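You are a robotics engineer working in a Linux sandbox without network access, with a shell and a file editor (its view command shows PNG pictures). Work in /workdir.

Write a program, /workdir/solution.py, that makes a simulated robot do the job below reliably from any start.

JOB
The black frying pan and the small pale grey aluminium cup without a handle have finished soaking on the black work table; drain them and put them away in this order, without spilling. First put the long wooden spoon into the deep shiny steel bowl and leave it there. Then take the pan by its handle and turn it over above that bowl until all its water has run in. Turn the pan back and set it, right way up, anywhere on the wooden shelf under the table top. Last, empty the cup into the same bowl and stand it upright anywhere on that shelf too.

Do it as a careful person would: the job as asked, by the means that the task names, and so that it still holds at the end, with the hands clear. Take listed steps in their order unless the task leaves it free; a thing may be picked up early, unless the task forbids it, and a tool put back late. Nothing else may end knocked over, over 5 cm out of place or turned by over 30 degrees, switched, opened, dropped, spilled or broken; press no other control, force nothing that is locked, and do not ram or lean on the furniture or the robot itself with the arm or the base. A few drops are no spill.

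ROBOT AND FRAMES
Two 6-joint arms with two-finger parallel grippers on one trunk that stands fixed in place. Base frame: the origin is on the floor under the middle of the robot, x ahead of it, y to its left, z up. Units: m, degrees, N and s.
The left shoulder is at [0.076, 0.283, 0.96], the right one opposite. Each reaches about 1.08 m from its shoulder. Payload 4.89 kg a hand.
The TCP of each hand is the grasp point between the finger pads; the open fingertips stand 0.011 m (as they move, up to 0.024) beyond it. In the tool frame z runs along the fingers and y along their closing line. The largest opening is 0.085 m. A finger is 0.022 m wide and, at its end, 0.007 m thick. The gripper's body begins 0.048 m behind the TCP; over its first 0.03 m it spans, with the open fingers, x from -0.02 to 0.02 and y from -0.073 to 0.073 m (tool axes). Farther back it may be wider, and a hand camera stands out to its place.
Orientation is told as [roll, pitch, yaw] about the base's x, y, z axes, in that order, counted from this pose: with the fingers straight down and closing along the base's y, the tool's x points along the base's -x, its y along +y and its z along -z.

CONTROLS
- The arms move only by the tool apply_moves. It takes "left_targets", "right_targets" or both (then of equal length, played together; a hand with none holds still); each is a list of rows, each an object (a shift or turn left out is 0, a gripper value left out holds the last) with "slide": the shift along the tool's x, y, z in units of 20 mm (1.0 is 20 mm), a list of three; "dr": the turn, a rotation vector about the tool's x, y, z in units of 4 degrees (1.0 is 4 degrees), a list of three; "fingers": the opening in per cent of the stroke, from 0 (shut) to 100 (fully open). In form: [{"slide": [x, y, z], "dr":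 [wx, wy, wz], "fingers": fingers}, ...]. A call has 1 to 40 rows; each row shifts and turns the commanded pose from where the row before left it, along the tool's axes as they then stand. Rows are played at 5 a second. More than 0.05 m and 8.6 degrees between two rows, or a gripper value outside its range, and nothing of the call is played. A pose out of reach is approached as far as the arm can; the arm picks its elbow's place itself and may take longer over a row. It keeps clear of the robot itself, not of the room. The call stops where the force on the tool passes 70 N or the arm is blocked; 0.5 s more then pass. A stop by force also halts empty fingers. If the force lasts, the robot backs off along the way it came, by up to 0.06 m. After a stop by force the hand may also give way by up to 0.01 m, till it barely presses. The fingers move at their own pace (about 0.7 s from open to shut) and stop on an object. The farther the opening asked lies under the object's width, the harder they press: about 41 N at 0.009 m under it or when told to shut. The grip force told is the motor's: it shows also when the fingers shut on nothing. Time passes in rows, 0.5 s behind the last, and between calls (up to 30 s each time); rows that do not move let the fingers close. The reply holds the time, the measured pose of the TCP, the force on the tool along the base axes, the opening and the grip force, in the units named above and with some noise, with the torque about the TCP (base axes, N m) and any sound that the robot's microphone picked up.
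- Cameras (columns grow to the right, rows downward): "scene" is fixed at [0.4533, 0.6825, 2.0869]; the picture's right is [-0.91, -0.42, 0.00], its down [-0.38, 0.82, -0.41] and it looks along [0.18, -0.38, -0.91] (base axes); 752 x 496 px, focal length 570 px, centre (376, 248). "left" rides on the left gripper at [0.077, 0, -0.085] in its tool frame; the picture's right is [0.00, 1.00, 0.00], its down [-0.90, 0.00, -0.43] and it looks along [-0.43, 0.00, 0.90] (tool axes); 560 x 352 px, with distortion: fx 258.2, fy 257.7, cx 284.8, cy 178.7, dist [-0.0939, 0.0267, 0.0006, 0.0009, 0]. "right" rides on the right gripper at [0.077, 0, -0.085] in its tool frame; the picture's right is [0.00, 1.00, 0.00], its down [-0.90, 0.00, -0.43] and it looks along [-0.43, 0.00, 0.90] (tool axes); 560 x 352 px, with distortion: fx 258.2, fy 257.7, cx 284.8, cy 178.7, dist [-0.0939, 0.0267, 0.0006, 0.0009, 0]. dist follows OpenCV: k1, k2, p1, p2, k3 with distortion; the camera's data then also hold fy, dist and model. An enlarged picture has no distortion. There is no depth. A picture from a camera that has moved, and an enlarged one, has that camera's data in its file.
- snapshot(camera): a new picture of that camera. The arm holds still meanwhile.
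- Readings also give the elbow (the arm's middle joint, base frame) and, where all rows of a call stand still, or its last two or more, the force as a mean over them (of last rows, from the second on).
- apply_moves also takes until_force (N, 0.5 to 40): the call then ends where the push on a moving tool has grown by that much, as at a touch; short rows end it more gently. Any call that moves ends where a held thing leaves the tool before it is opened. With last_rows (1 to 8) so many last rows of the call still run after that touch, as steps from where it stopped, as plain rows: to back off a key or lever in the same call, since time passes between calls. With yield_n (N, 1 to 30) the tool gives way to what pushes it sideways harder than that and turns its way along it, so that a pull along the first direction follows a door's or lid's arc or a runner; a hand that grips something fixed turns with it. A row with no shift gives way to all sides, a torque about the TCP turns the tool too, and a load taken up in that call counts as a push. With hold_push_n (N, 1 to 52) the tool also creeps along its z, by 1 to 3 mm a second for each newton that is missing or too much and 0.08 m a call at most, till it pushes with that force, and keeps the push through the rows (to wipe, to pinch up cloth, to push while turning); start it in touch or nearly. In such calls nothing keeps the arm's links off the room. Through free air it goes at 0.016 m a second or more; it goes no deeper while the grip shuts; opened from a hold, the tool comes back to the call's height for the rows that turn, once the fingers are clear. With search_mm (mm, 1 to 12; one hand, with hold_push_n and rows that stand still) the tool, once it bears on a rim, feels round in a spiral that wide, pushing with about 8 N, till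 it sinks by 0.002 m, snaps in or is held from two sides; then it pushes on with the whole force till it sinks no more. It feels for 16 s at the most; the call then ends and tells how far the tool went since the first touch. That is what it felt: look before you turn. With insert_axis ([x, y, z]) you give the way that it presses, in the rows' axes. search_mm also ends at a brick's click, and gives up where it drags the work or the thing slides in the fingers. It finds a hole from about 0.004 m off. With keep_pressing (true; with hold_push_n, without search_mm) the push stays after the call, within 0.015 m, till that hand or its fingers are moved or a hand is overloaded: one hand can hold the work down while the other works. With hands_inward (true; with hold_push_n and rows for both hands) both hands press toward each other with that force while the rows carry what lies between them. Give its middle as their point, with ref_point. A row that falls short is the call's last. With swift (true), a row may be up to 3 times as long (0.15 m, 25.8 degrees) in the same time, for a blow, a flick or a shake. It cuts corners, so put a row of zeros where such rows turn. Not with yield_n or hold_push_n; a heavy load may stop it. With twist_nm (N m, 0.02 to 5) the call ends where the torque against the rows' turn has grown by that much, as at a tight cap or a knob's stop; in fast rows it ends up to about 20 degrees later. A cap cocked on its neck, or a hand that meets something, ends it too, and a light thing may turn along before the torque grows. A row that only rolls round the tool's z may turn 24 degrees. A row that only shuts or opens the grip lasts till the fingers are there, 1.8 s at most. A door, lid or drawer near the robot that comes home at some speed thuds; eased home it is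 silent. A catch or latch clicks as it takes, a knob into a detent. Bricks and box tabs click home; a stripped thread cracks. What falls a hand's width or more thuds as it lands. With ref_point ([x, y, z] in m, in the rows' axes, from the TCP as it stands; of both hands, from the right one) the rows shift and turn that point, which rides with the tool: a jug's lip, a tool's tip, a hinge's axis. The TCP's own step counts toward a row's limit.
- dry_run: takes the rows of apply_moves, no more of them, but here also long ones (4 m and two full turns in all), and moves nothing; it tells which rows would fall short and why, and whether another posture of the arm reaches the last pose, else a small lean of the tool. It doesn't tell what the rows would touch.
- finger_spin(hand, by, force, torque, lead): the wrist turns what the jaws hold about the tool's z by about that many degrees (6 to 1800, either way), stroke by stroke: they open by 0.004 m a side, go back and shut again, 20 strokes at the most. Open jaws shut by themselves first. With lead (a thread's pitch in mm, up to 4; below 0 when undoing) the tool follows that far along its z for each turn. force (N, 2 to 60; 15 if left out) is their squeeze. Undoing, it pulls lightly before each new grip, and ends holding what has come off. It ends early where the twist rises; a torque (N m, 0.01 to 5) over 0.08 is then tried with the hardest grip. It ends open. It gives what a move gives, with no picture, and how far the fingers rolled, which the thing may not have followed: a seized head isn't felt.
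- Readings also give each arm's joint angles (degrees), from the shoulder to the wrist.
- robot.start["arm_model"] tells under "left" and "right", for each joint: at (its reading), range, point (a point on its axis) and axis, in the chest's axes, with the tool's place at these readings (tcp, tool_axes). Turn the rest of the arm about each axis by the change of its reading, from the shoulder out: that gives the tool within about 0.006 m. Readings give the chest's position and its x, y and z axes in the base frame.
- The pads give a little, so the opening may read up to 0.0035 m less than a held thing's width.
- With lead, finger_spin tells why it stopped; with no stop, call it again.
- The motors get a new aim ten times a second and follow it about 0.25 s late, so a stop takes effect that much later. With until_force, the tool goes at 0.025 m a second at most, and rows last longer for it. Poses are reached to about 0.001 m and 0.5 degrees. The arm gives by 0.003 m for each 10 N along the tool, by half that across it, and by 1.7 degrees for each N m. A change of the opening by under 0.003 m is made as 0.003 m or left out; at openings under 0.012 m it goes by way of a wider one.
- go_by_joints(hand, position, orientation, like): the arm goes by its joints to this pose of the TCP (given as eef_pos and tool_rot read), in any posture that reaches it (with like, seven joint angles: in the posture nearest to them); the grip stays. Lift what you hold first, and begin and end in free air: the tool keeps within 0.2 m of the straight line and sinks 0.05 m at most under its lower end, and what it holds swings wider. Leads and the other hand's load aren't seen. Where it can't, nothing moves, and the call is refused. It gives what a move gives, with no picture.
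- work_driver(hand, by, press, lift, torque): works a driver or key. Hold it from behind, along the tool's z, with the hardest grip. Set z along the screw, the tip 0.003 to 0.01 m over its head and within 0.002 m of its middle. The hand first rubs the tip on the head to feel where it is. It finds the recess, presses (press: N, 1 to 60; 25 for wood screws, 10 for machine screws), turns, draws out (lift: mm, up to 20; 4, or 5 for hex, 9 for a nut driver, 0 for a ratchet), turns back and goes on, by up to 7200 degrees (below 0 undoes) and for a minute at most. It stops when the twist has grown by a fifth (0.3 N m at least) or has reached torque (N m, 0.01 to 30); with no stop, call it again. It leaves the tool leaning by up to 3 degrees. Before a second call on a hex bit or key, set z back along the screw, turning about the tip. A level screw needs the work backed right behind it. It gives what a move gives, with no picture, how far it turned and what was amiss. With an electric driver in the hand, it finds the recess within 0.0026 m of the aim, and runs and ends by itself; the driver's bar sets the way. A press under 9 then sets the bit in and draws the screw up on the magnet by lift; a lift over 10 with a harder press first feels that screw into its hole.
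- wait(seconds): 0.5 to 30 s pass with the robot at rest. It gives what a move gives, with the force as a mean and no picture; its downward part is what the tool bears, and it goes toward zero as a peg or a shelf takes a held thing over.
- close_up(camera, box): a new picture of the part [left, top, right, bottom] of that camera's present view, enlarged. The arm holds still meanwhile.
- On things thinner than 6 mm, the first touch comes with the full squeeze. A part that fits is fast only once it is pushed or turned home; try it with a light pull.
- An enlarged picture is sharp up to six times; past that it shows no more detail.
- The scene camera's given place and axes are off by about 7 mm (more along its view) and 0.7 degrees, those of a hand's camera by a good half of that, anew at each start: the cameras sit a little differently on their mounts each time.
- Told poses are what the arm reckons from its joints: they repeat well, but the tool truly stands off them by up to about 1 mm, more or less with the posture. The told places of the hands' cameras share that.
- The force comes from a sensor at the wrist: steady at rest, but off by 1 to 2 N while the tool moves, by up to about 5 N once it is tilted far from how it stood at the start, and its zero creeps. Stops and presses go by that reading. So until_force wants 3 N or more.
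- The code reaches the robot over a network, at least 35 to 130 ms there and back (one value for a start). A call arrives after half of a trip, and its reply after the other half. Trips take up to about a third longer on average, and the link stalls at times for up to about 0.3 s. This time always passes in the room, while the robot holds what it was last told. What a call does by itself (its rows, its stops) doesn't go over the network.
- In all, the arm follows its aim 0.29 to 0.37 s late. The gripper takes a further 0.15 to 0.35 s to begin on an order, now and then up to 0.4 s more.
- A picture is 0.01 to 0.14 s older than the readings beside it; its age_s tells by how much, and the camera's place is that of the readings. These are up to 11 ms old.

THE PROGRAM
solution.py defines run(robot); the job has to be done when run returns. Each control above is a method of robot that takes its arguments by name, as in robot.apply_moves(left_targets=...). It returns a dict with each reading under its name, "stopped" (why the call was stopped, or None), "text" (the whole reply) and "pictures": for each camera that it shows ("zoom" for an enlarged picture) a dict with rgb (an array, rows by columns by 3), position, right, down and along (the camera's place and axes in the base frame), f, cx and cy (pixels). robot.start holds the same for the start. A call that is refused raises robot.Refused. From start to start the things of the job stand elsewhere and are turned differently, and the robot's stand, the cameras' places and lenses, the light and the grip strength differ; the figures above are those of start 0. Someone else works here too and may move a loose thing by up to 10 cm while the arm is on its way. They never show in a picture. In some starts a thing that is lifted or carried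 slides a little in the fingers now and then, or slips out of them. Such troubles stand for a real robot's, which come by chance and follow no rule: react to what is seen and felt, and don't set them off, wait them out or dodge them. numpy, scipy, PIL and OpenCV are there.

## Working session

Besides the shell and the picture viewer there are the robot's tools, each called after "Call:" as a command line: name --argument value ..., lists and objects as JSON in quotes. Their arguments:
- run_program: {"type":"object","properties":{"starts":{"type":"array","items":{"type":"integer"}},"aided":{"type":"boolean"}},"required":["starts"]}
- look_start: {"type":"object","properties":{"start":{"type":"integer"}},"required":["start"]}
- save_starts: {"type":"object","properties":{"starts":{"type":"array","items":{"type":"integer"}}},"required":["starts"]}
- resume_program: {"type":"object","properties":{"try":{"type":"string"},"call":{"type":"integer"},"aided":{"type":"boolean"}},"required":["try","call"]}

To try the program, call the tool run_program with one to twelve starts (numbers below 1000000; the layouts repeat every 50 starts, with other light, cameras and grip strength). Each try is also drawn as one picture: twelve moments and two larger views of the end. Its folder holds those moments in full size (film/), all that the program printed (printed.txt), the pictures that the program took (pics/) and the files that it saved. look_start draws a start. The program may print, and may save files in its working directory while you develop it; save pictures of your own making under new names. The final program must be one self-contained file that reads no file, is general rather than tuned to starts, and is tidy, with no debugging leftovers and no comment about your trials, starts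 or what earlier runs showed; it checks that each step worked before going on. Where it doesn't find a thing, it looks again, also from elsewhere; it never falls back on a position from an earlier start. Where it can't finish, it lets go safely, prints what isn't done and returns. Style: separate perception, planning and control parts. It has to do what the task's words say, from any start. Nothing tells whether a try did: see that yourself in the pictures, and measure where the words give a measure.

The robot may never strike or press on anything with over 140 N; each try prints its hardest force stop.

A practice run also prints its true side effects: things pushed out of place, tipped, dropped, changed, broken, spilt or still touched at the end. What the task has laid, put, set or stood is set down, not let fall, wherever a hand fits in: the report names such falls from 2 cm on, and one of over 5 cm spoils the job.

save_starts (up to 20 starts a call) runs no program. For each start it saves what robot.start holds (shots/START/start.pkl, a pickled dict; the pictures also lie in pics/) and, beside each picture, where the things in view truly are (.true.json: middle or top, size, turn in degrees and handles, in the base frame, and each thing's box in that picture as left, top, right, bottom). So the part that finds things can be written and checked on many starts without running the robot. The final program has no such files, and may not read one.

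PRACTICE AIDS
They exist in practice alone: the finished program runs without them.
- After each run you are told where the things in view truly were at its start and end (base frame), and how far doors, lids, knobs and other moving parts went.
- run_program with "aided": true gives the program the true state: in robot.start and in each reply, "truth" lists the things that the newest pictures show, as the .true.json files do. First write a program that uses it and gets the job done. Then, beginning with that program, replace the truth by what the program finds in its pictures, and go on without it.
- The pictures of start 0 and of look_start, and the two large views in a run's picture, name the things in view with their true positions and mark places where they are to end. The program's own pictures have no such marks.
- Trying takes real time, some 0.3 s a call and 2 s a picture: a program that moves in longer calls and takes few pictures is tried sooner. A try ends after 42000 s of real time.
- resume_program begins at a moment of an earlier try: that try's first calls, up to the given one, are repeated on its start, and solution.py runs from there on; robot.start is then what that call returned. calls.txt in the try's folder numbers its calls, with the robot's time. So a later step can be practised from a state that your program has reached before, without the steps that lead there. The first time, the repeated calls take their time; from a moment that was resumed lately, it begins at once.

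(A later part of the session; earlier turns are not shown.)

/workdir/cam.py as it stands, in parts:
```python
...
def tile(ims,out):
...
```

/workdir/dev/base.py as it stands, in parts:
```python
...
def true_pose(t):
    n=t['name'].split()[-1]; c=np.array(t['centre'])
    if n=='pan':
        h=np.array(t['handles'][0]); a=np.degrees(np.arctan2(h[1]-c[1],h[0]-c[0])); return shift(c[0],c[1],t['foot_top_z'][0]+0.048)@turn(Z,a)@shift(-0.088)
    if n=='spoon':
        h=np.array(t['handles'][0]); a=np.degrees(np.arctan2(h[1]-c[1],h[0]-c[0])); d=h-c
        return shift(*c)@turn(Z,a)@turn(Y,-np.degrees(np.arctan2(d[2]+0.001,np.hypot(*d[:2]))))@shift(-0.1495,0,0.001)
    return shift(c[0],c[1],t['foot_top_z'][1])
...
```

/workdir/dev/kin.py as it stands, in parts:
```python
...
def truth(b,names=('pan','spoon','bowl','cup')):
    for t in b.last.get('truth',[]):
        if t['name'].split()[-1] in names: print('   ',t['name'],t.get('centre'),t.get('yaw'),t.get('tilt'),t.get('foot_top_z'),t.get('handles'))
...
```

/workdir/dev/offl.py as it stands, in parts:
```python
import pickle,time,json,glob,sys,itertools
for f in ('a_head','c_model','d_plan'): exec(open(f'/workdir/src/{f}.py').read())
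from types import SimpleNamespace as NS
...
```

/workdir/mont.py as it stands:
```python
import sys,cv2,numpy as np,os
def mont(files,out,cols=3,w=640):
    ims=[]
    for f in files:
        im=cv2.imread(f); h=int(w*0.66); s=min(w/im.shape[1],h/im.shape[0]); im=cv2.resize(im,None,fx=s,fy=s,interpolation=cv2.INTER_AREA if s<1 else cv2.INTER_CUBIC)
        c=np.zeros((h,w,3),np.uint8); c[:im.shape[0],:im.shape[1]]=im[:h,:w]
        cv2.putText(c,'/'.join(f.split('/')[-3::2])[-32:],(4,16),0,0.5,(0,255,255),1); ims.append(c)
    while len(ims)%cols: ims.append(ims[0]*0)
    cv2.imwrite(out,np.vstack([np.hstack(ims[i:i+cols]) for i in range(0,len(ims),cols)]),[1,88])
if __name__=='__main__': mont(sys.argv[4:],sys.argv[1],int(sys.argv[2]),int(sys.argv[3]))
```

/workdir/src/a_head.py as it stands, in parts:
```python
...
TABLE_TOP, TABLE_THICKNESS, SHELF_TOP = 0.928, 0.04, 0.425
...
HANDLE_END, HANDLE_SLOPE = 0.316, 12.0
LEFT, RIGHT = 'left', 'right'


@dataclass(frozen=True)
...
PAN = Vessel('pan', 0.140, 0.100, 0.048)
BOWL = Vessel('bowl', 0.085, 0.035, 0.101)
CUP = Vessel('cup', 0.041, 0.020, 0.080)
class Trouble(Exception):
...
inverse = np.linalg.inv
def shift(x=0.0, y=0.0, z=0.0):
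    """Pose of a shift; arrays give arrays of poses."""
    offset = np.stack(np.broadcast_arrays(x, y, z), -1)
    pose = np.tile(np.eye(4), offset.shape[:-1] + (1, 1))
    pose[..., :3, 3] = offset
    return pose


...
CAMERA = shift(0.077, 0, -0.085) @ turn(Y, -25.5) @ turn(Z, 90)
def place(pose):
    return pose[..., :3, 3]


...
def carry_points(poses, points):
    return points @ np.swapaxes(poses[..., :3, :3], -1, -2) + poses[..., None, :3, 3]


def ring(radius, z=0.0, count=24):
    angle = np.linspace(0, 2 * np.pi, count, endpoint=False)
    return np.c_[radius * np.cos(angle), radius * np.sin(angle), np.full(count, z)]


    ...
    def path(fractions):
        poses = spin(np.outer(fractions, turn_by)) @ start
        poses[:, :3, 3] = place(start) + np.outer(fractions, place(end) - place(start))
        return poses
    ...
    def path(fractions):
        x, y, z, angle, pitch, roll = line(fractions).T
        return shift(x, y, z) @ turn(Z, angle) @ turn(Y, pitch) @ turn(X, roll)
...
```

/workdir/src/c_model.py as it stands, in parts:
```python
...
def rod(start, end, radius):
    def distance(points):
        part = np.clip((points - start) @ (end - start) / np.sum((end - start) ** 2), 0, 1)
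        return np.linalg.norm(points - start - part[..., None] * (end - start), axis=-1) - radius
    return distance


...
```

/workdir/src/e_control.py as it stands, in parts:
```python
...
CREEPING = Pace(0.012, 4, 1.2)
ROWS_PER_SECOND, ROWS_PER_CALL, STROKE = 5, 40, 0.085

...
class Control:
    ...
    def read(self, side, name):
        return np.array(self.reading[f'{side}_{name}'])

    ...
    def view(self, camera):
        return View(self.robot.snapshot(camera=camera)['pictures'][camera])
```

View /workdir/v/s1.jpg

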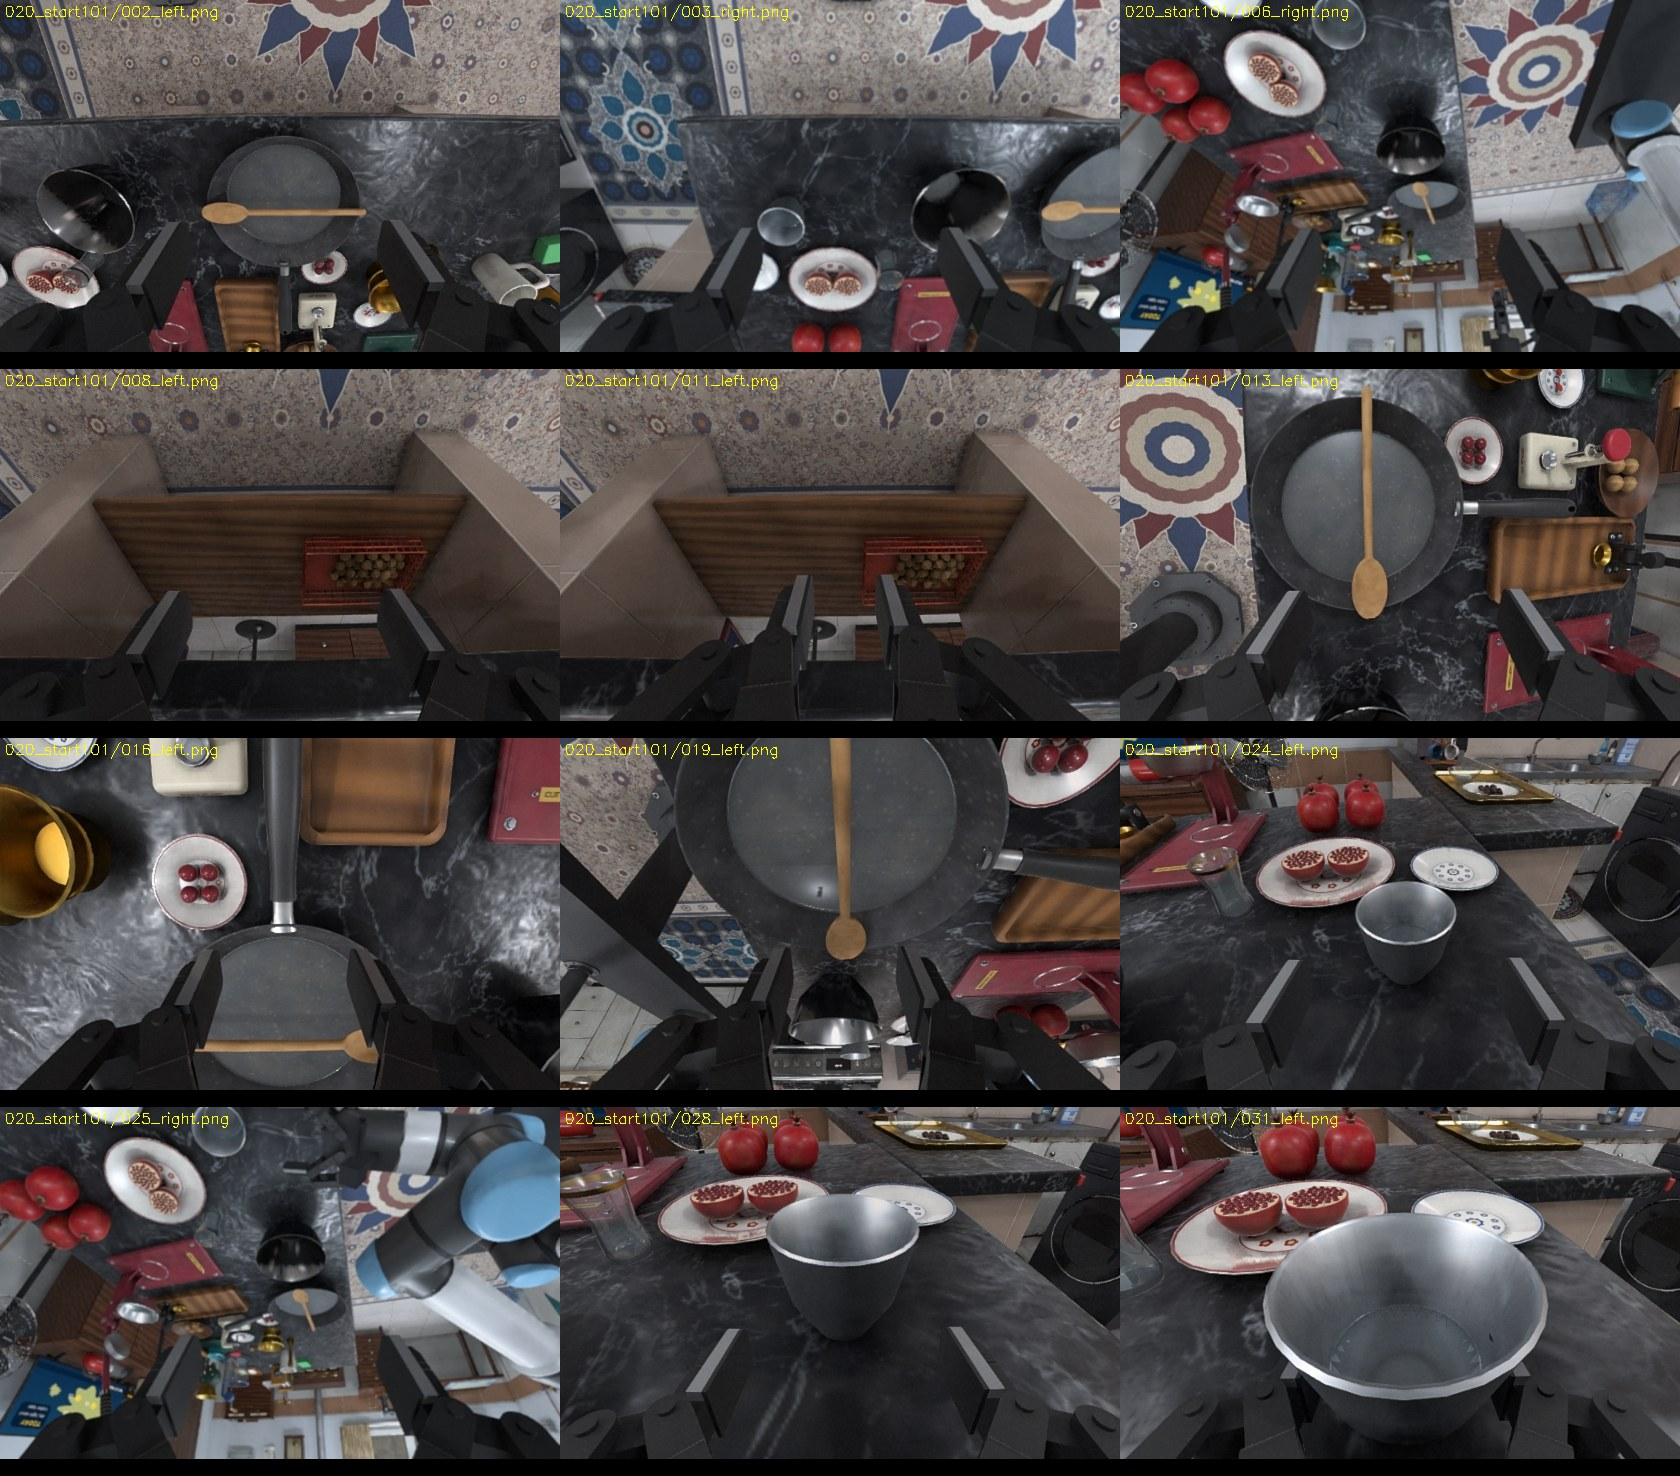

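```bash
cd /workdir; cat > dev/data.py <<'EOF'
import glob,json,os,pickle,sys,time
for f in ('a_head','b_perception'): exec(open(f'/workdir/src/{f}.py').read())
np.set_printoptions(suppress=True,precision=3,linewidth=220)
exec(open('/workdir/dev/base.py').read())
def picture(path):
    d=json.load(open(path.replace('.png','.json'))); d['rgb']=cv2.imread(path)[...,::-1].copy(); return d
def survey(run):
    """tag -> (picture, opening, tool pose, path); truth at the first sight of each thing"""
    files=[f for f in sorted(glob.glob(run+'/pics/*.png')) if not os.path.basename(f).startswith('000')]
    out={}
    for line,f in zip(open(run+'/tags.txt'),files):
        tag,side,o,pose=line.split(' ',3); assert side in f
        out[tag+(side[0] if tag=='over' else '')]=NS(p=picture(f),o=float(o),tool=np.array(json.loads(pose)),path=f,side=side)
    T={}
    for line in open(run+'/truth.jsonl'):
        for t in json.loads(line)['truth']: T.setdefault(t['name'].split()[-1],t)
    return out,T
RUNS=sorted(glob.glob('/workdir/runs/020_*'))
EOF
cat > src/b_perception.py <<'EOF'
EOF
cat > /tmp/p0.py <<'EOF'
exec(open('/workdir/dev/data.py').read())
sys.path.insert(0,'/workdir'); from cam import tile
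rows=[]
for run in RUNS[:6]:
    S,T=survey(run); row=[]
    for tag in ('overl','cupnear'):
        im=cv2.imread(S[tag].path)[200:330,100:460]; im=cv2.resize((255*(im/255.)**0.6).astype(np.uint8),None,fx=2.4,fy=2.4,interpolation=cv2.INTER_CUBIC); row.append(im)
    rows.append(row)
tile(rows[:4],'/workdir/v/a.jpg')
S,T=survey(RUNS[0]); print({k:v for k,v in S['overl'].p.items() if k!='rgb'}); print(T['pan'],T['spoon'],T['cup'],T['bowl'],sep='\n')
print(inverse(S['overl'].tool)@np.r_[S['overl'].p['position'],1])
EOF
python3 /tmp/p0.py
```

```text
{'position': [0.4734, 0.5006, 1.3854], 'right': [0.0009, 1.0, 0.0003], 'down': [0.9029, -0.001, 0.4299], 'along': [0.4299, -0.0001, -0.9029], 'f': 258.2, 'cx': 284.8, 'cy': 178.7, 'fy': 257.7, 'dist': [-0.0939, 0.0267, 0.0006, 0.0009, 0], 'model': 'radial', 'age_s': 0.039}
{'name': 'frying pan', 'centre': [0.818, 0.5, 0.971], 'size': [0.456, 0.28, 0.086], 'yaw': 0.0, 'tilt': 0, 'foot_top_z': [0.928, 1.014], 'handles': [[0.977, 0.5, 0.992]]}
{'name': 'wooden spoon', 'centre': [0.731, 0.5, 0.984], 'size': [0.299, 0.048, 0.016], 'yaw': -90.0, 'tilt': 12, 'foot_top_z': [0.969, 0.999], 'handles': [[0.732, 0.559, 0.983]]}
{'name': 'aluminium cup', 'centre': [0.748, -0.147, 0.968], 'size': [0.084, 0.084, 0.08], 'yaw': -124.0, 'tilt': 0, 'foot_top_z': [0.928, 1.008]}
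{'name': 'deep steel bowl', 'centre': [0.708, 0.163, 0.978], 'size': [0.17, 0.17, 0.101], 'yaw': -46.0, 'tilt': 0, 'foot_top_z': [0.928, 1.029]}
[ 0.077  0.    -0.085  1.   ]
```

View /workdir/v/a.jpg

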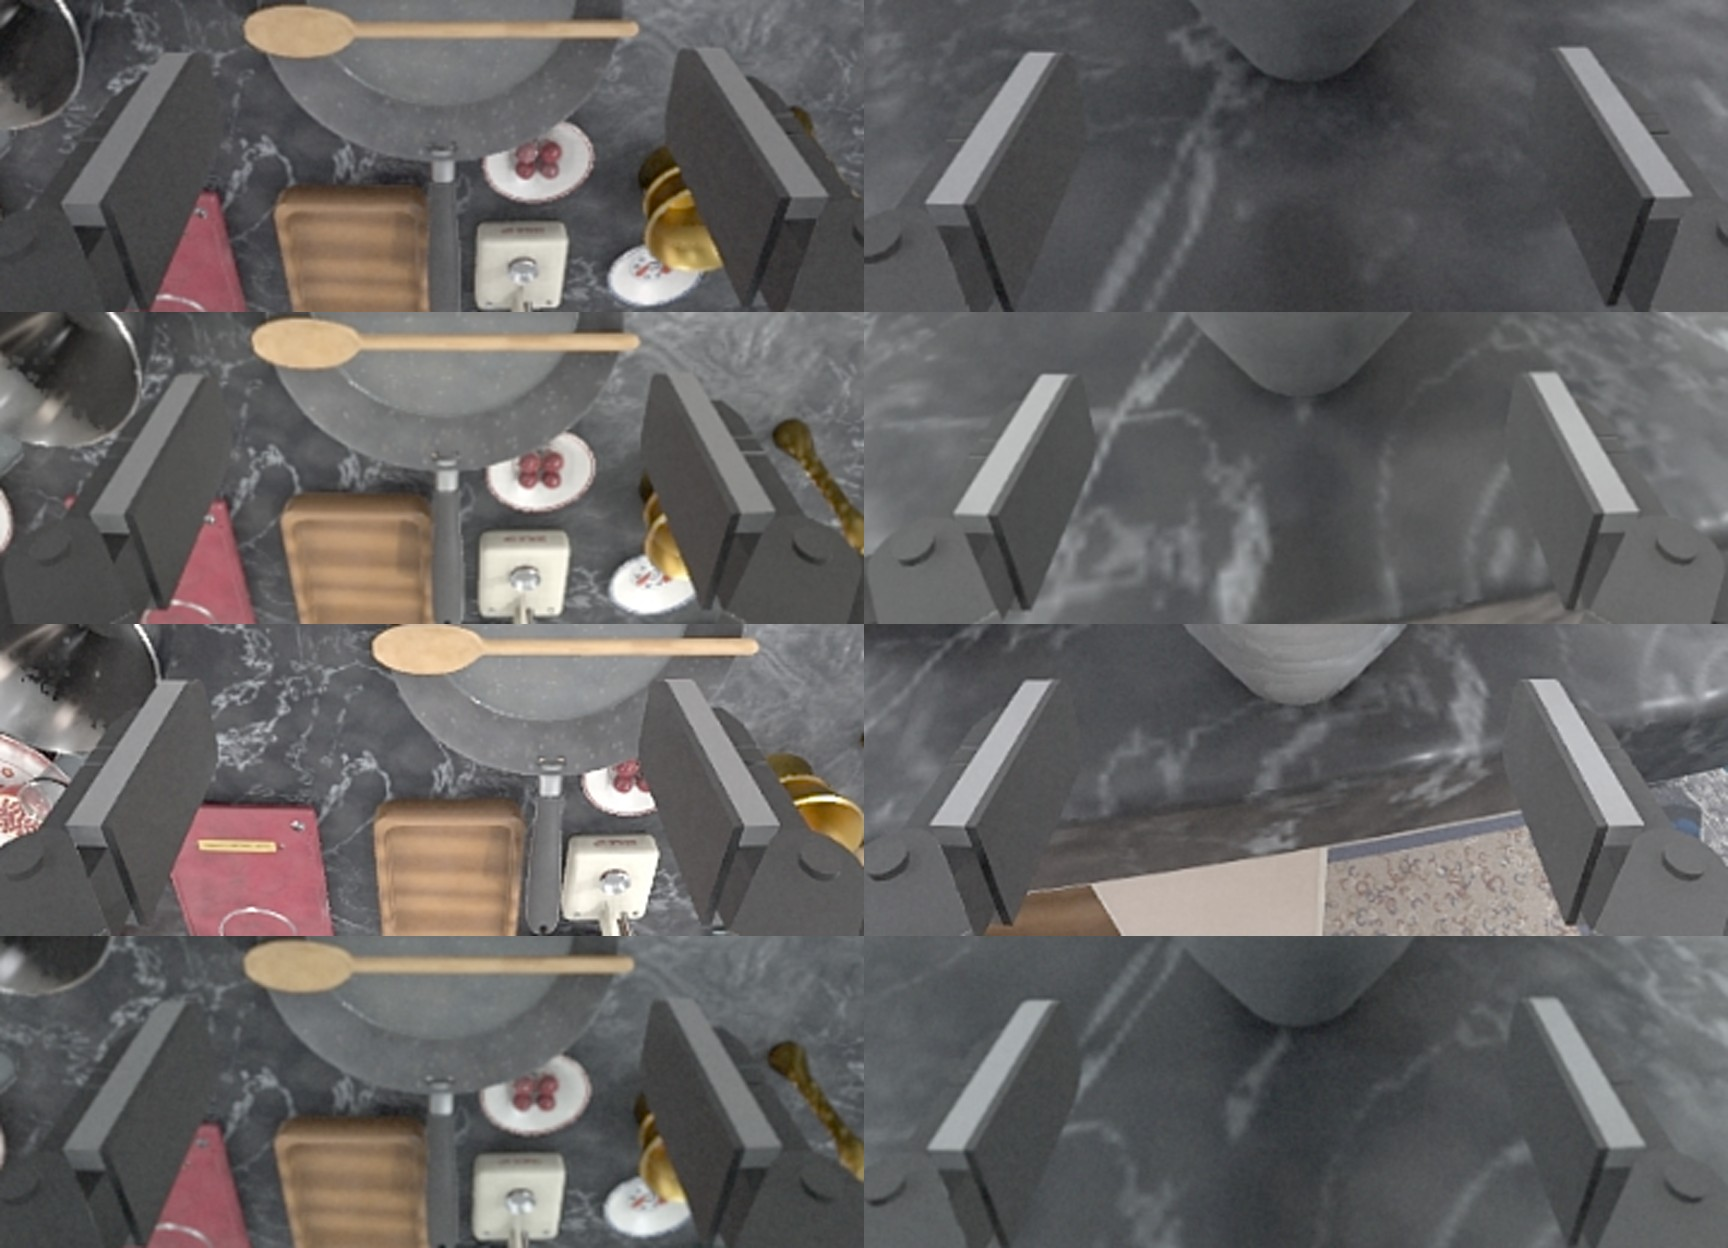

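```bash
cd /workdir; ls runs/018_start150/pics | grep png | tr '\n' ' '; python3 mont.py v/s1.jpg 4 450 $(ls runs/018_start150/pics/*.png | grep -v scene | tail -n +6 | head -28)
```

```text
000_left.png 000_right.png 000_scene.png 003_left.png 006_right.png 008_left.png 012_left.png 014_left.png 017_left.png 018_right.png 022_right.png 025_left.png 026_right.png 031_left.png 040_left.png 043_left.png 045_left.png 049_left.png 050_right.png 056_left.png 057_right.png 058_right.png 061_right.png 066_right.png 067_left.png 068_scene.png 070_right.png 073_right.png 074_scene.png 077_right.png 078_scene.png 081_right.png 082_scene.png 084_right.png 085_scene.png 087_left.png 090_right.png 091_scene.png 096_right.png 097_left.png 100_right.png 104_left.png 105_right.png 
```

View /workdir/v/s1.jpg

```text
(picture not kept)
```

```bash
cd /workdir; cat > src/b_perception.py <<'EOF'
# ================================================================================================
# Perception: the known shape of a thing is laid over the pictures and moved till it fits best
# ================================================================================================
def blurred(image, sigma):
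    return cv2.GaussianBlur(image, (0, 0), sigma)


def edge_map(rgb):
    """Edge strength relative to the surroundings, with the edge's direction as a doubled angle."""
    grey = blurred(np.log(rgb.mean(2) + 15), 0.7)
    gy, gx = np.gradient(grey)
    energy = gx ** 2 + gy ** 2
    return np.dstack([gx ** 2 - gy ** 2, 2 * gx * gy]) / (energy + blurred(energy, 5) + 1e-4)[..., None]


def wood_map(rgb):
    """How much the colour is that of pale wood, from 0 to 1."""
    red, green, blue = np.moveaxis(np.log(blurred(rgb, 0.6) + 8), 2, 0)
    warmth = red - blue
    hue = (green - blue) / np.maximum(warmth, 0.05)
    return np.clip((warmth - 0.15) / 0.35, 0, 1) * np.clip((0.3 - np.abs(hue - 0.57)) / 0.12, 0, 1)


class View:
    """A hand camera's picture in which points of the room can be looked up."""

    def __init__(self, picture, opening):
        self.picture, self.opening, self.maps = picture, opening, {}
        self.rgb = picture['rgb'].astype(np.float32)
        self.axes = np.array([picture[name] for name in ('right', 'down', 'along')])
        self.eye = np.array(picture['position'])
        camera = shift(*self.eye)
        camera[:3, :3] = self.axes.T
        self.tool = camera @ inverse(CAMERA)
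        self.free = np.pad(np.ones(np.subtract(self.rgb.shape[:2], 4), np.float32), 2)
        for side in (1, -1):
            finger = [(x, side * (opening / 2 + y), z) for x, y, z in product((-0.014, 0.014), (-0.004, 0.012), (-0.03, 0.022))]
            linkage = list(product((-0.02, 0.02), (0, side * (opening / 2 + 0.04)), (-0.042, -0.06)))
            outside = self.pixels(carry_points(self.tool, np.array(finger + linkage)))
            cv2.fillConvexPoly(self.free, cv2.convexHull(outside.astype(np.int32)), 0)

    def pixels(self, points):
        local = ((points - self.eye) @ self.axes.T).astype(np.float32)
        depth = np.maximum(local[..., 2], 0.4 * np.linalg.norm(local, axis=-1))
        x, y = local[..., 0] / depth, local[..., 1] / depth
        k1, k2, p1, p2, k3 = self.picture['dist']
        r2 = x * x + y * y
        gain = 1 + r2 * (k1 + r2 * (k2 + r2 * k3))
        u = self.picture['cx'] + self.picture['f'] * (x * gain + 2 * p1 * x * y + p2 * (r2 + 2 * x * x))
        v = self.picture['cy'] + self.picture['fy'] * (y * gain + 2 * p2 * x * y + p1 * (r2 + 2 * y * y))
        return np.where(local[..., 2:] > 0, np.stack([u, v], -1), np.float32(-1))

    def map(self, kind, blur):
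        blur = round(2 * max(blur, 0.5)) / 2
        if (kind, blur) not in self.maps:
            self.maps[kind, blur] = blurred(kind(self.rgb), blur)
        return self.maps[kind, blur]

    def blur_for(self, points, length):
        """How many pixels this length measures at these points."""
        return min(8.0, length * self.picture['f'] / np.linalg.norm(points[::7].mean((0, 1)) - self.eye))


def look_up(image, pixels):
    return cv2.remap(image, pixels, None, cv2.INTER_LINEAR)


@dataclass(frozen=True)
class Shape:
    """Short pieces of a thing's edges. A piece with a radius stands for one side of a round rod."""
    starts: np.ndarray
    ends: np.ndarray
    radii: np.ndarray

    @classmethod
    def of(cls, *lines):
        """From lines that are given as (points, radii)."""
        pieces = [(np.array(points)[:-1], np.array(points)[1:], np.broadcast_to(radii, len(points) - 1)) for points, radii in lines]
        return cls(*map(np.concatenate, zip(*pieces)))

    def pieces(self, view, poses):
        """Middles and directions of the pieces, and unit vectors across them as the camera sees them."""
        middles = carry_points(poses, (self.starts + self.ends) / 2)
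        along = carry_points(poses, self.ends) - middles
        across = np.cross(along, middles - view.eye)
        return middles, along, across / np.linalg.norm(across, axis=-1, keepdims=True)

    def evidence(self, view, poses, slack):
        """For each pose and piece: how well the picture agrees, and whether it shows that place."""
        middles, along, across = self.pieces(view, poses)
        points = middles + across * self.radii[:, None]
        pixels = view.pixels(points)
        du, dv = np.moveaxis(view.pixels(points + 0.2 * along) - pixels, -1, 0)
        blur = view.blur_for(points, slack)
        edges = look_up(view.map(edge_map, blur), pixels)
        agreement = (edges[..., 0] * (dv * dv - du * du) - edges[..., 1] * 2 * du * dv) / (du * du + dv * dv + 1e-9)
        return agreement, look_up(view.free, pixels)


def match(views, shape, poses, slack=0.0):
    """Mean evidence for the shape at each pose; what is hardly in view scores low."""
    scores = []
    for chunk in np.array_split(poses, len(poses) // 4000 + 1):
        parts = [shape.evidence(view, chunk, slack) for view in views]
        scores.append(sum((agreement * seen).sum(1) for agreement, seen in parts)
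                      / (sum(seen.sum(1) for _, seen in parts) + 0.3 * len(shape.radii)))
    return np.concatenate(scores)


def climb(score, values, spans, slack):
    """Refine values on ever finer grids. score takes rows of values and the slack (m) that the grid leaves."""
    grid = np.array(list(product((0, -1, 1), repeat=len(values)))) * spans
    for scale in 0.65 ** np.arange(8):
        for _ in range(3):
            options = values + grid * scale
            scores = score(options, slack * scale)
            values = options[scores.argmax()]
            if scores.argmax() == 0:
                break
    return values, score(values[None], 0.0)[0]


def circle(radius, z=0.0, count=48):
    points = ring(radius, z, count)
    return np.vstack([points, points[:1]]), 0.0
EOF
cat > /tmp/p1.py <<'EOF'
exec(open('/workdir/dev/data.py').read())
sys.path.insert(0,'/workdir'); from cam import tile
def scan(views,V,xs,ys,step):
    sh=Shape.of(circle(V.radius)); XX,YY=np.meshgrid(np.arange(*xs,step),np.arange(*ys,step),indexing='ij')
    s=match(views,sh,shift(XX.ravel(),YY.ravel(),TABLE_TOP+V.height),0.5*step).reshape(XX.shape); out=[]
    for k in range(4):
        i=np.unravel_index(s.argmax(),s.shape); c=np.array([XX[i],YY[i]])
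        v,sc=climb(lambda o,sl:match(views,sh,shift(*o.T,TABLE_TOP+V.height),sl),c,[0.003,0.003],0.002); out.append((v,sc,s[i]))
        s[np.hypot(XX-c[0],YY-c[1])<0.015]=-1
    return out
for run in RUNS:
    S,T=survey(run); W={k:View(v.p,v.o) for k,v in S.items()}; line=run[-3:]; t=time.time()
    for V in (PAN,BOWL,CUP):
        true=place(true_pose(T[V.name]))[:2]; o=scan([W['overl'],W['overr']],V,(0.55,0.95),(-0.4,1.0),0.005)
        good=[x for x in o if np.linalg.norm(x[0]-true)<0.015]; bad=[x for x in o if np.linalg.norm(x[0]-true)>=0.015]
        line+=f" | {V.name} "+(f"{((good[0][0]-true)*1000).round(1)} {good[0][1]:.2f}/{good[0][2]:.2f}" if good else 'MISS')+f" bad {max(b[1] for b in bad):.2f}/{max(b[2] for b in bad):.2f}"
    print(line,round(time.time()-t,1))
v=W['overl']; e=v.map(edge_map,0.5); tile([[v.rgb[...,::-1].astype(np.uint8),np.dstack([(255*np.hypot(e[...,0],e[...,1])).astype(np.uint8)]*3),np.dstack([(255*v.map(wood_map,0.5)*(0.5+0.5*v.free)+60*(1-v.free)).astype(np.uint8)]*3)] for v in (W['overl'],W['watch'],W['spoon']) for e in [v.map(edge_map,0.5)]],'/workdir/v/a.jpg')
EOF
OMP_NUM_THREADS=1 python3 /tmp/p1.py
```

```text
101 | pan [-0.2 -2.5] 0.35/0.27 bad 0.22/0.20 | bowl [ 2.9 -4.2] 0.37/0.29 bad 0.30/0.26 | cup [-2.1  4.6] 0.43/0.30 bad 0.28/0.22 1.0
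103 | pan [ 2.9 -2.1] 0.42/0.27 bad 0.22/0.20 | bowl [ 2.2 -0.7] 0.33/0.29 bad 0.29/0.24 | cup [ 5.7 -5.3] 0.44/0.37 bad 0.27/0.24 1.0
105 | pan [-2.6 -6.7] 0.37/0.21 bad 0.20/0.16 | bowl [-1.9 -1.3] 0.39/0.30 bad 0.31/0.26 | cup [-3.7 -3.1] 0.37/0.30 bad 0.23/0.20 0.9
108 | pan [ 2.4 -5.3] 0.30/0.21 bad 0.19/0.17 | bowl [ 5.4 -1.4] 0.40/0.31 bad 0.29/0.26 | cup [0.6 4.5] 0.39/0.35 bad 0.29/0.25 0.9
110 | pan [3.2 5. ] 0.25/0.21 bad 0.23/0.17 | bowl [ 2.9 -1.4] 0.41/0.32 bad 0.30/0.24 | cup [-1.4 -5.7] 0.40/0.33 bad 0.29/0.25 0.9
113 | pan [-4.   0.9] 0.43/0.31 bad 0.24/0.19 | bowl [0.1 3.4] 0.33/0.29 bad 0.28/0.23 | cup [-3.1  3.7] 0.44/0.36 bad 0.27/0.23 1.0
117 | pan [ 3.6 -6.8] 0.25/0.16 bad 0.21/0.18 | bowl [ 3.7 -6. ] 0.25/0.19 bad 0.32/0.27 | cup [2.1 1.4] 0.40/0.28 bad 0.26/0.20 0.9
122 | pan [  0.9 -11.4] 0.28/0.20 bad 0.17/0.15 | bowl [10.   6.5] 0.22/0.18 bad 0.30/0.26 | cup [9. 3.] 0.44/0.39 bad 0.26/0.23 1.0
129 | pan [ 3.8 -0.3] 0.35/0.28 bad 0.22/0.19 | bowl [3.8 0. ] 0.38/0.31 bad 0.30/0.24 | cup [ 4.1 -7.6] 0.45/0.37 bad 0.28/0.23 0.9
132 | pan [ 1.5 -5.4] 0.30/0.20 bad 0.16/0.13 | bowl [0.5 1.3] 0.28/0.23 bad 0.22/0.17 | cup [-0.7  4. ] 0.38/0.31 bad 0.27/0.22 0.9
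133 | pan [0.6 1.1] 0.43/0.29 bad 0.19/0.15 | bowl [4.6 3.3] 0.41/0.32 bad 0.31/0.24 | cup [2.1 2.8] 0.43/0.37 bad 0.29/0.26 0.9
135 | pan [-2.1 -4.2] 0.23/0.21 bad 0.19/0.17 | bowl [ 7.  -0.9] 0.33/0.26 bad 0.27/0.22 | cup [4.  0.9] 0.39/0.33 bad 0.24/0.20 1.0
```

View /workdir/v/a.jpg

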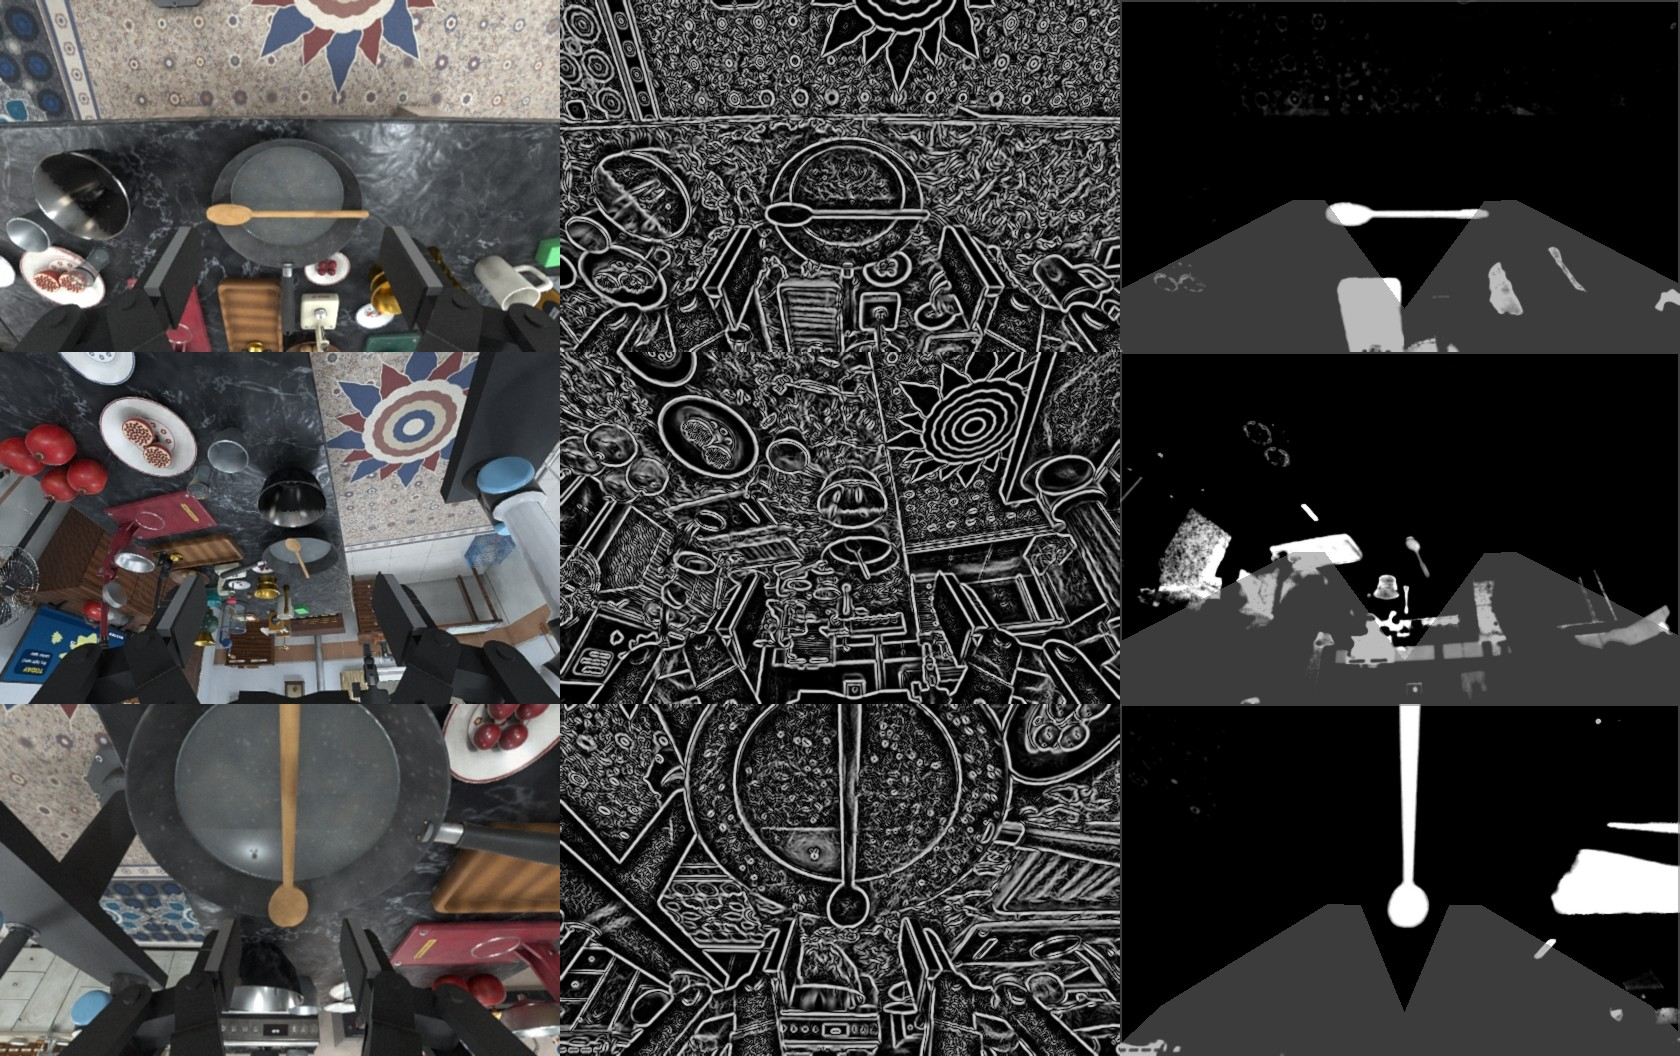

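```bash
cd /workdir; python3 - <<'EOF'
import re
s=open('src/b_perception.py').read()
old=s[s.index("        for side in (1, -1):\n            finger = [(x"):s.index("    def pixels")]
new='''        gap, tip = opening / 2, 0.024 - 0.013 * (opening / STROKE) ** 2
        for side in (1, -1):
            finger = product((-0.013, 0.013), (gap - 0.003, gap + 0.011), (tip - 0.045, tip + 0.003))
            linkage = [*product((-0.016, 0.016), (gap, gap + 0.025), (tip - 0.04,)), *product((-0.02, 0.02), (0.01, 0.075), (-0.06,))]
            for part in (finger, linkage):
                outside = self.pixels(carry_points(self.tool, np.array(list(part)) * (1, side, 1)))
                cv2.fillConvexPoly(self.free, cv2.convexHull(outside.astype(np.int32)), 0)

'''
s=s.replace(old,new)
s=s.replace("def __init__(self, picture, opening):","def __init__(self, picture, opening, mount_error=np.zeros(3)):")
s=s.replace("        self.tool = camera @ inverse(CAMERA)\n","        self.tool = camera @ inverse(CAMERA)\n        self.eye = self.eye + self.tool[:3, :3] @ mount_error\n")
open('src/b_perception.py','w').write(s)
s=open('src/a_head.py').read()
s=s.replace("LEFT, RIGHT = 'left', 'right'\n","LEFT, RIGHT = 'left', 'right'\nSTROKE = 0.085\n"); open('src/a_head.py','w').write(s)
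s=open('src/e_control.py').read()
s=s.replace("ROWS_PER_SECOND, ROWS_PER_CALL, STROKE = 5, 40, 0.085","ROWS_PER_SECOND, ROWS_PER_CALL = 5, 40"); open('src/e_control.py','w').write(s)
EOF
cat > /tmp/p2.py <<'EOF'
exec(open('/workdir/dev/data.py').read())
sys.path.insert(0,'/workdir'); from cam import tile
def line(a,b,n): return np.linspace(a,b,n+1),0.0
def fingers(o,a=0.001,b=0.007,tip=0.011,base=-0.0265):
    L=[]
    for s in (1,-1):
        i,u=s*(o/2+a),s*(o/2+b)
        L+=[line((0.011,i,tip),(0.011,i,base),8),line((0.011,u,tip),(0.011,u,base),8),line((0.011,i,tip),(0.011,u,tip),3),line((0.011,i,base),(0.011,u,base),3)]
    return Shape.of(*L)
def cal(views):
    sh=fingers(0.085)
    def score(o,sl): return sum(sh.evidence(v,v.tool@shift(*-o.T),sl)[0].mean(1) for v in views)/len(views)
    g=np.array(list(product(np.arange(-0.009,0.0091,0.001),repeat=3))); s=score(g,0.0005)
    v,sc=climb(score,g[s.argmax()],[0.0006]*3,0.0004); return v,sc,s[np.linalg.norm(g-v,axis=1)>0.004].max(),s.max()
rows=[]
for run in RUNS:
    S,T=survey(run); W={k:View(v.p,v.o) for k,v in S.items()}; l=run[-3:]
    for tags in (['overl'],['pan'],['cupnear'],['overl','shelf','pan'],['overr','watch']):
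        v,sc,bad,co=cal([W[t] for t in tags]); l+=f' | {(v*1000).round(1)} {sc:.2f} {co:.2f}/{bad:.2f}'
    print(l)
    if len(rows)<3:
        row=[]
        for t in ('overl','cupnear'):
            e=cal([W[t] for t in ('overl','shelf','pan')])[0]; v=View(S[t].p,S[t].o,e); im=cv2.resize((255*(v.rgb[...,::-1]/255)**0.6*(0.75+0.25*v.free[...,None])).astype(np.uint8)[200:330,100:460],None,fx=2.4,fy=2.4,interpolation=cv2.INTER_CUBIC)
            sh=fingers(0.085)
            for p in v.pixels(carry_points(v.tool,np.vstack([sh.starts,sh.ends]))): cv2.circle(im,tuple(np.round((p-[100,200]+0.5)*2.4-0.5).astype(int)),1,(0,0,255),-1)
            row.append(im)
        rows.append(row)
tile(rows,'/workdir/v/a.jpg')
EOF
OMP_NUM_THREADS=1 python3 /tmp/p2.py
```

```text
101 | [-4.5  0.   8. ] 0.38 0.28/0.27 | [-4.6 -0.1  7. ] 0.43 0.34/0.29 | [-4.4 -0.   7.3] 0.47 0.36/0.33 | [-4.6 -0.1  6.8] 0.41 0.30/0.28 | [ 2.6 -2.3  2.5] 0.52 0.34/0.27
103 | [3.  1.9 0.5] 0.45 0.32/0.27 | [3.1 1.8 0.4] 0.52 0.37/0.31 | [3.1 1.8 0.3] 0.54 0.38/0.33 | [3.  1.8 0.5] 0.49 0.34/0.28 | [-1.   0.9  5.3] 0.51 0.36/0.31
105 | [-0.2  3.3  3.3] 0.43 0.30/0.24 | [0.5 3.6 2.4] 0.46 0.34/0.29 | [-0.   3.3  2.7] 0.48 0.34/0.30 | [-0.1  3.3  2.8] 0.45 0.32/0.26 | [-7.2 -0.6  7.8] 0.45 0.30/0.26
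108 | [1.  3.2 3.2] 0.47 0.33/0.27 | [1.1 3.2 3.1] 0.55 0.39/0.32 | [1.  3.2 3.9] 0.56 0.40/0.37 | [1.1 3.2 3.2] 0.52 0.36/0.29 | [ 2.2 -3.3 -0.9] 0.50 0.33/0.26
110 | [ 0.6 -1.3  4.1] 0.45 0.31/0.27 | [ 0.7 -1.3  4.3] 0.50 0.36/0.31 | [ 0.7 -1.4  3.8] 0.51 0.36/0.31 | [ 0.6 -1.2  3.9] 0.47 0.33/0.27 | [-2.2 -1.2  9.8] 0.52 0.36/0.31
113 | [-3.6 -4.1  0.7] 0.53 0.35/0.29 | [-3.3 -4.2 -0.5] 0.52 0.40/0.34 | [-3.5 -4.2  0.4] 0.59 0.42/0.37 | [-3.5 -4.2  0.6] 0.54 0.37/0.32 | [-1.6 -2.7  0.9] 0.43 0.28/0.25
117 | [-0.2  3.   6.6] 0.47 0.33/0.30 | [-0.1  3.   6.3] 0.54 0.40/0.33 | [-0.1  3.   6.3] 0.58 0.42/0.36 | [-0.2  2.9  6.5] 0.52 0.37/0.32 | [-1.4  0.   9.3] 0.42 0.30/0.26
122 | [-1.9  5.   7.9] 0.49 0.35/0.30 | [-1.8  4.9  7.9] 0.54 0.39/0.34 | [-1.9  4.9  8.4] 0.56 0.39/0.35 | [-1.8  5.   8. ] 0.52 0.37/0.31 | [ 2.9 -3.4  4.3] 0.53 0.36/0.29
129 | [ 0.1 -0.8  8.9] 0.52 0.36/0.30 | [ 0.4 -0.9  8.4] 0.57 0.41/0.36 | [ 0.3 -0.9  8.7] 0.59 0.42/0.36 | [ 0.2 -0.8  8.9] 0.55 0.38/0.32 | [-2.7  3.9 10.4] 0.47 0.32/0.29
132 | [ 2.7 -0.7 -5.6] 0.44 0.29/0.23 | [ 2.9 -0.6 -5.7] 0.52 0.37/0.28 | [ 2.9 -0.8 -8.4] 0.49 0.37/0.31 | [ 2.8 -0.7 -5.7] 0.49 0.33/0.24 | [-0.5 -0.2  3.2] 0.38 0.26/0.24
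133 | [-0.  -0.3  2.4] 0.46 0.32/0.28 | [-0.  -0.3  2.4] 0.52 0.37/0.30 | [ 0.1 -0.3 -0.4] 0.48 0.34/0.31 | [-0.  -0.3  2.5] 0.50 0.34/0.29 | [-2.1  1.2 10.1] 0.41 0.28/0.25
135 | [ 0.8 -2.8  3.5] 0.51 0.35/0.31 | [ 0.8 -2.8  4.1] 0.53 0.39/0.35 | [ 0.8 -2.8  3.6] 0.56 0.40/0.33 | [ 0.8 -2.8  3.6] 0.53 0.36/0.31 | [ 4.4 -2.4 -4.5] 0.46 0.29/0.23
```

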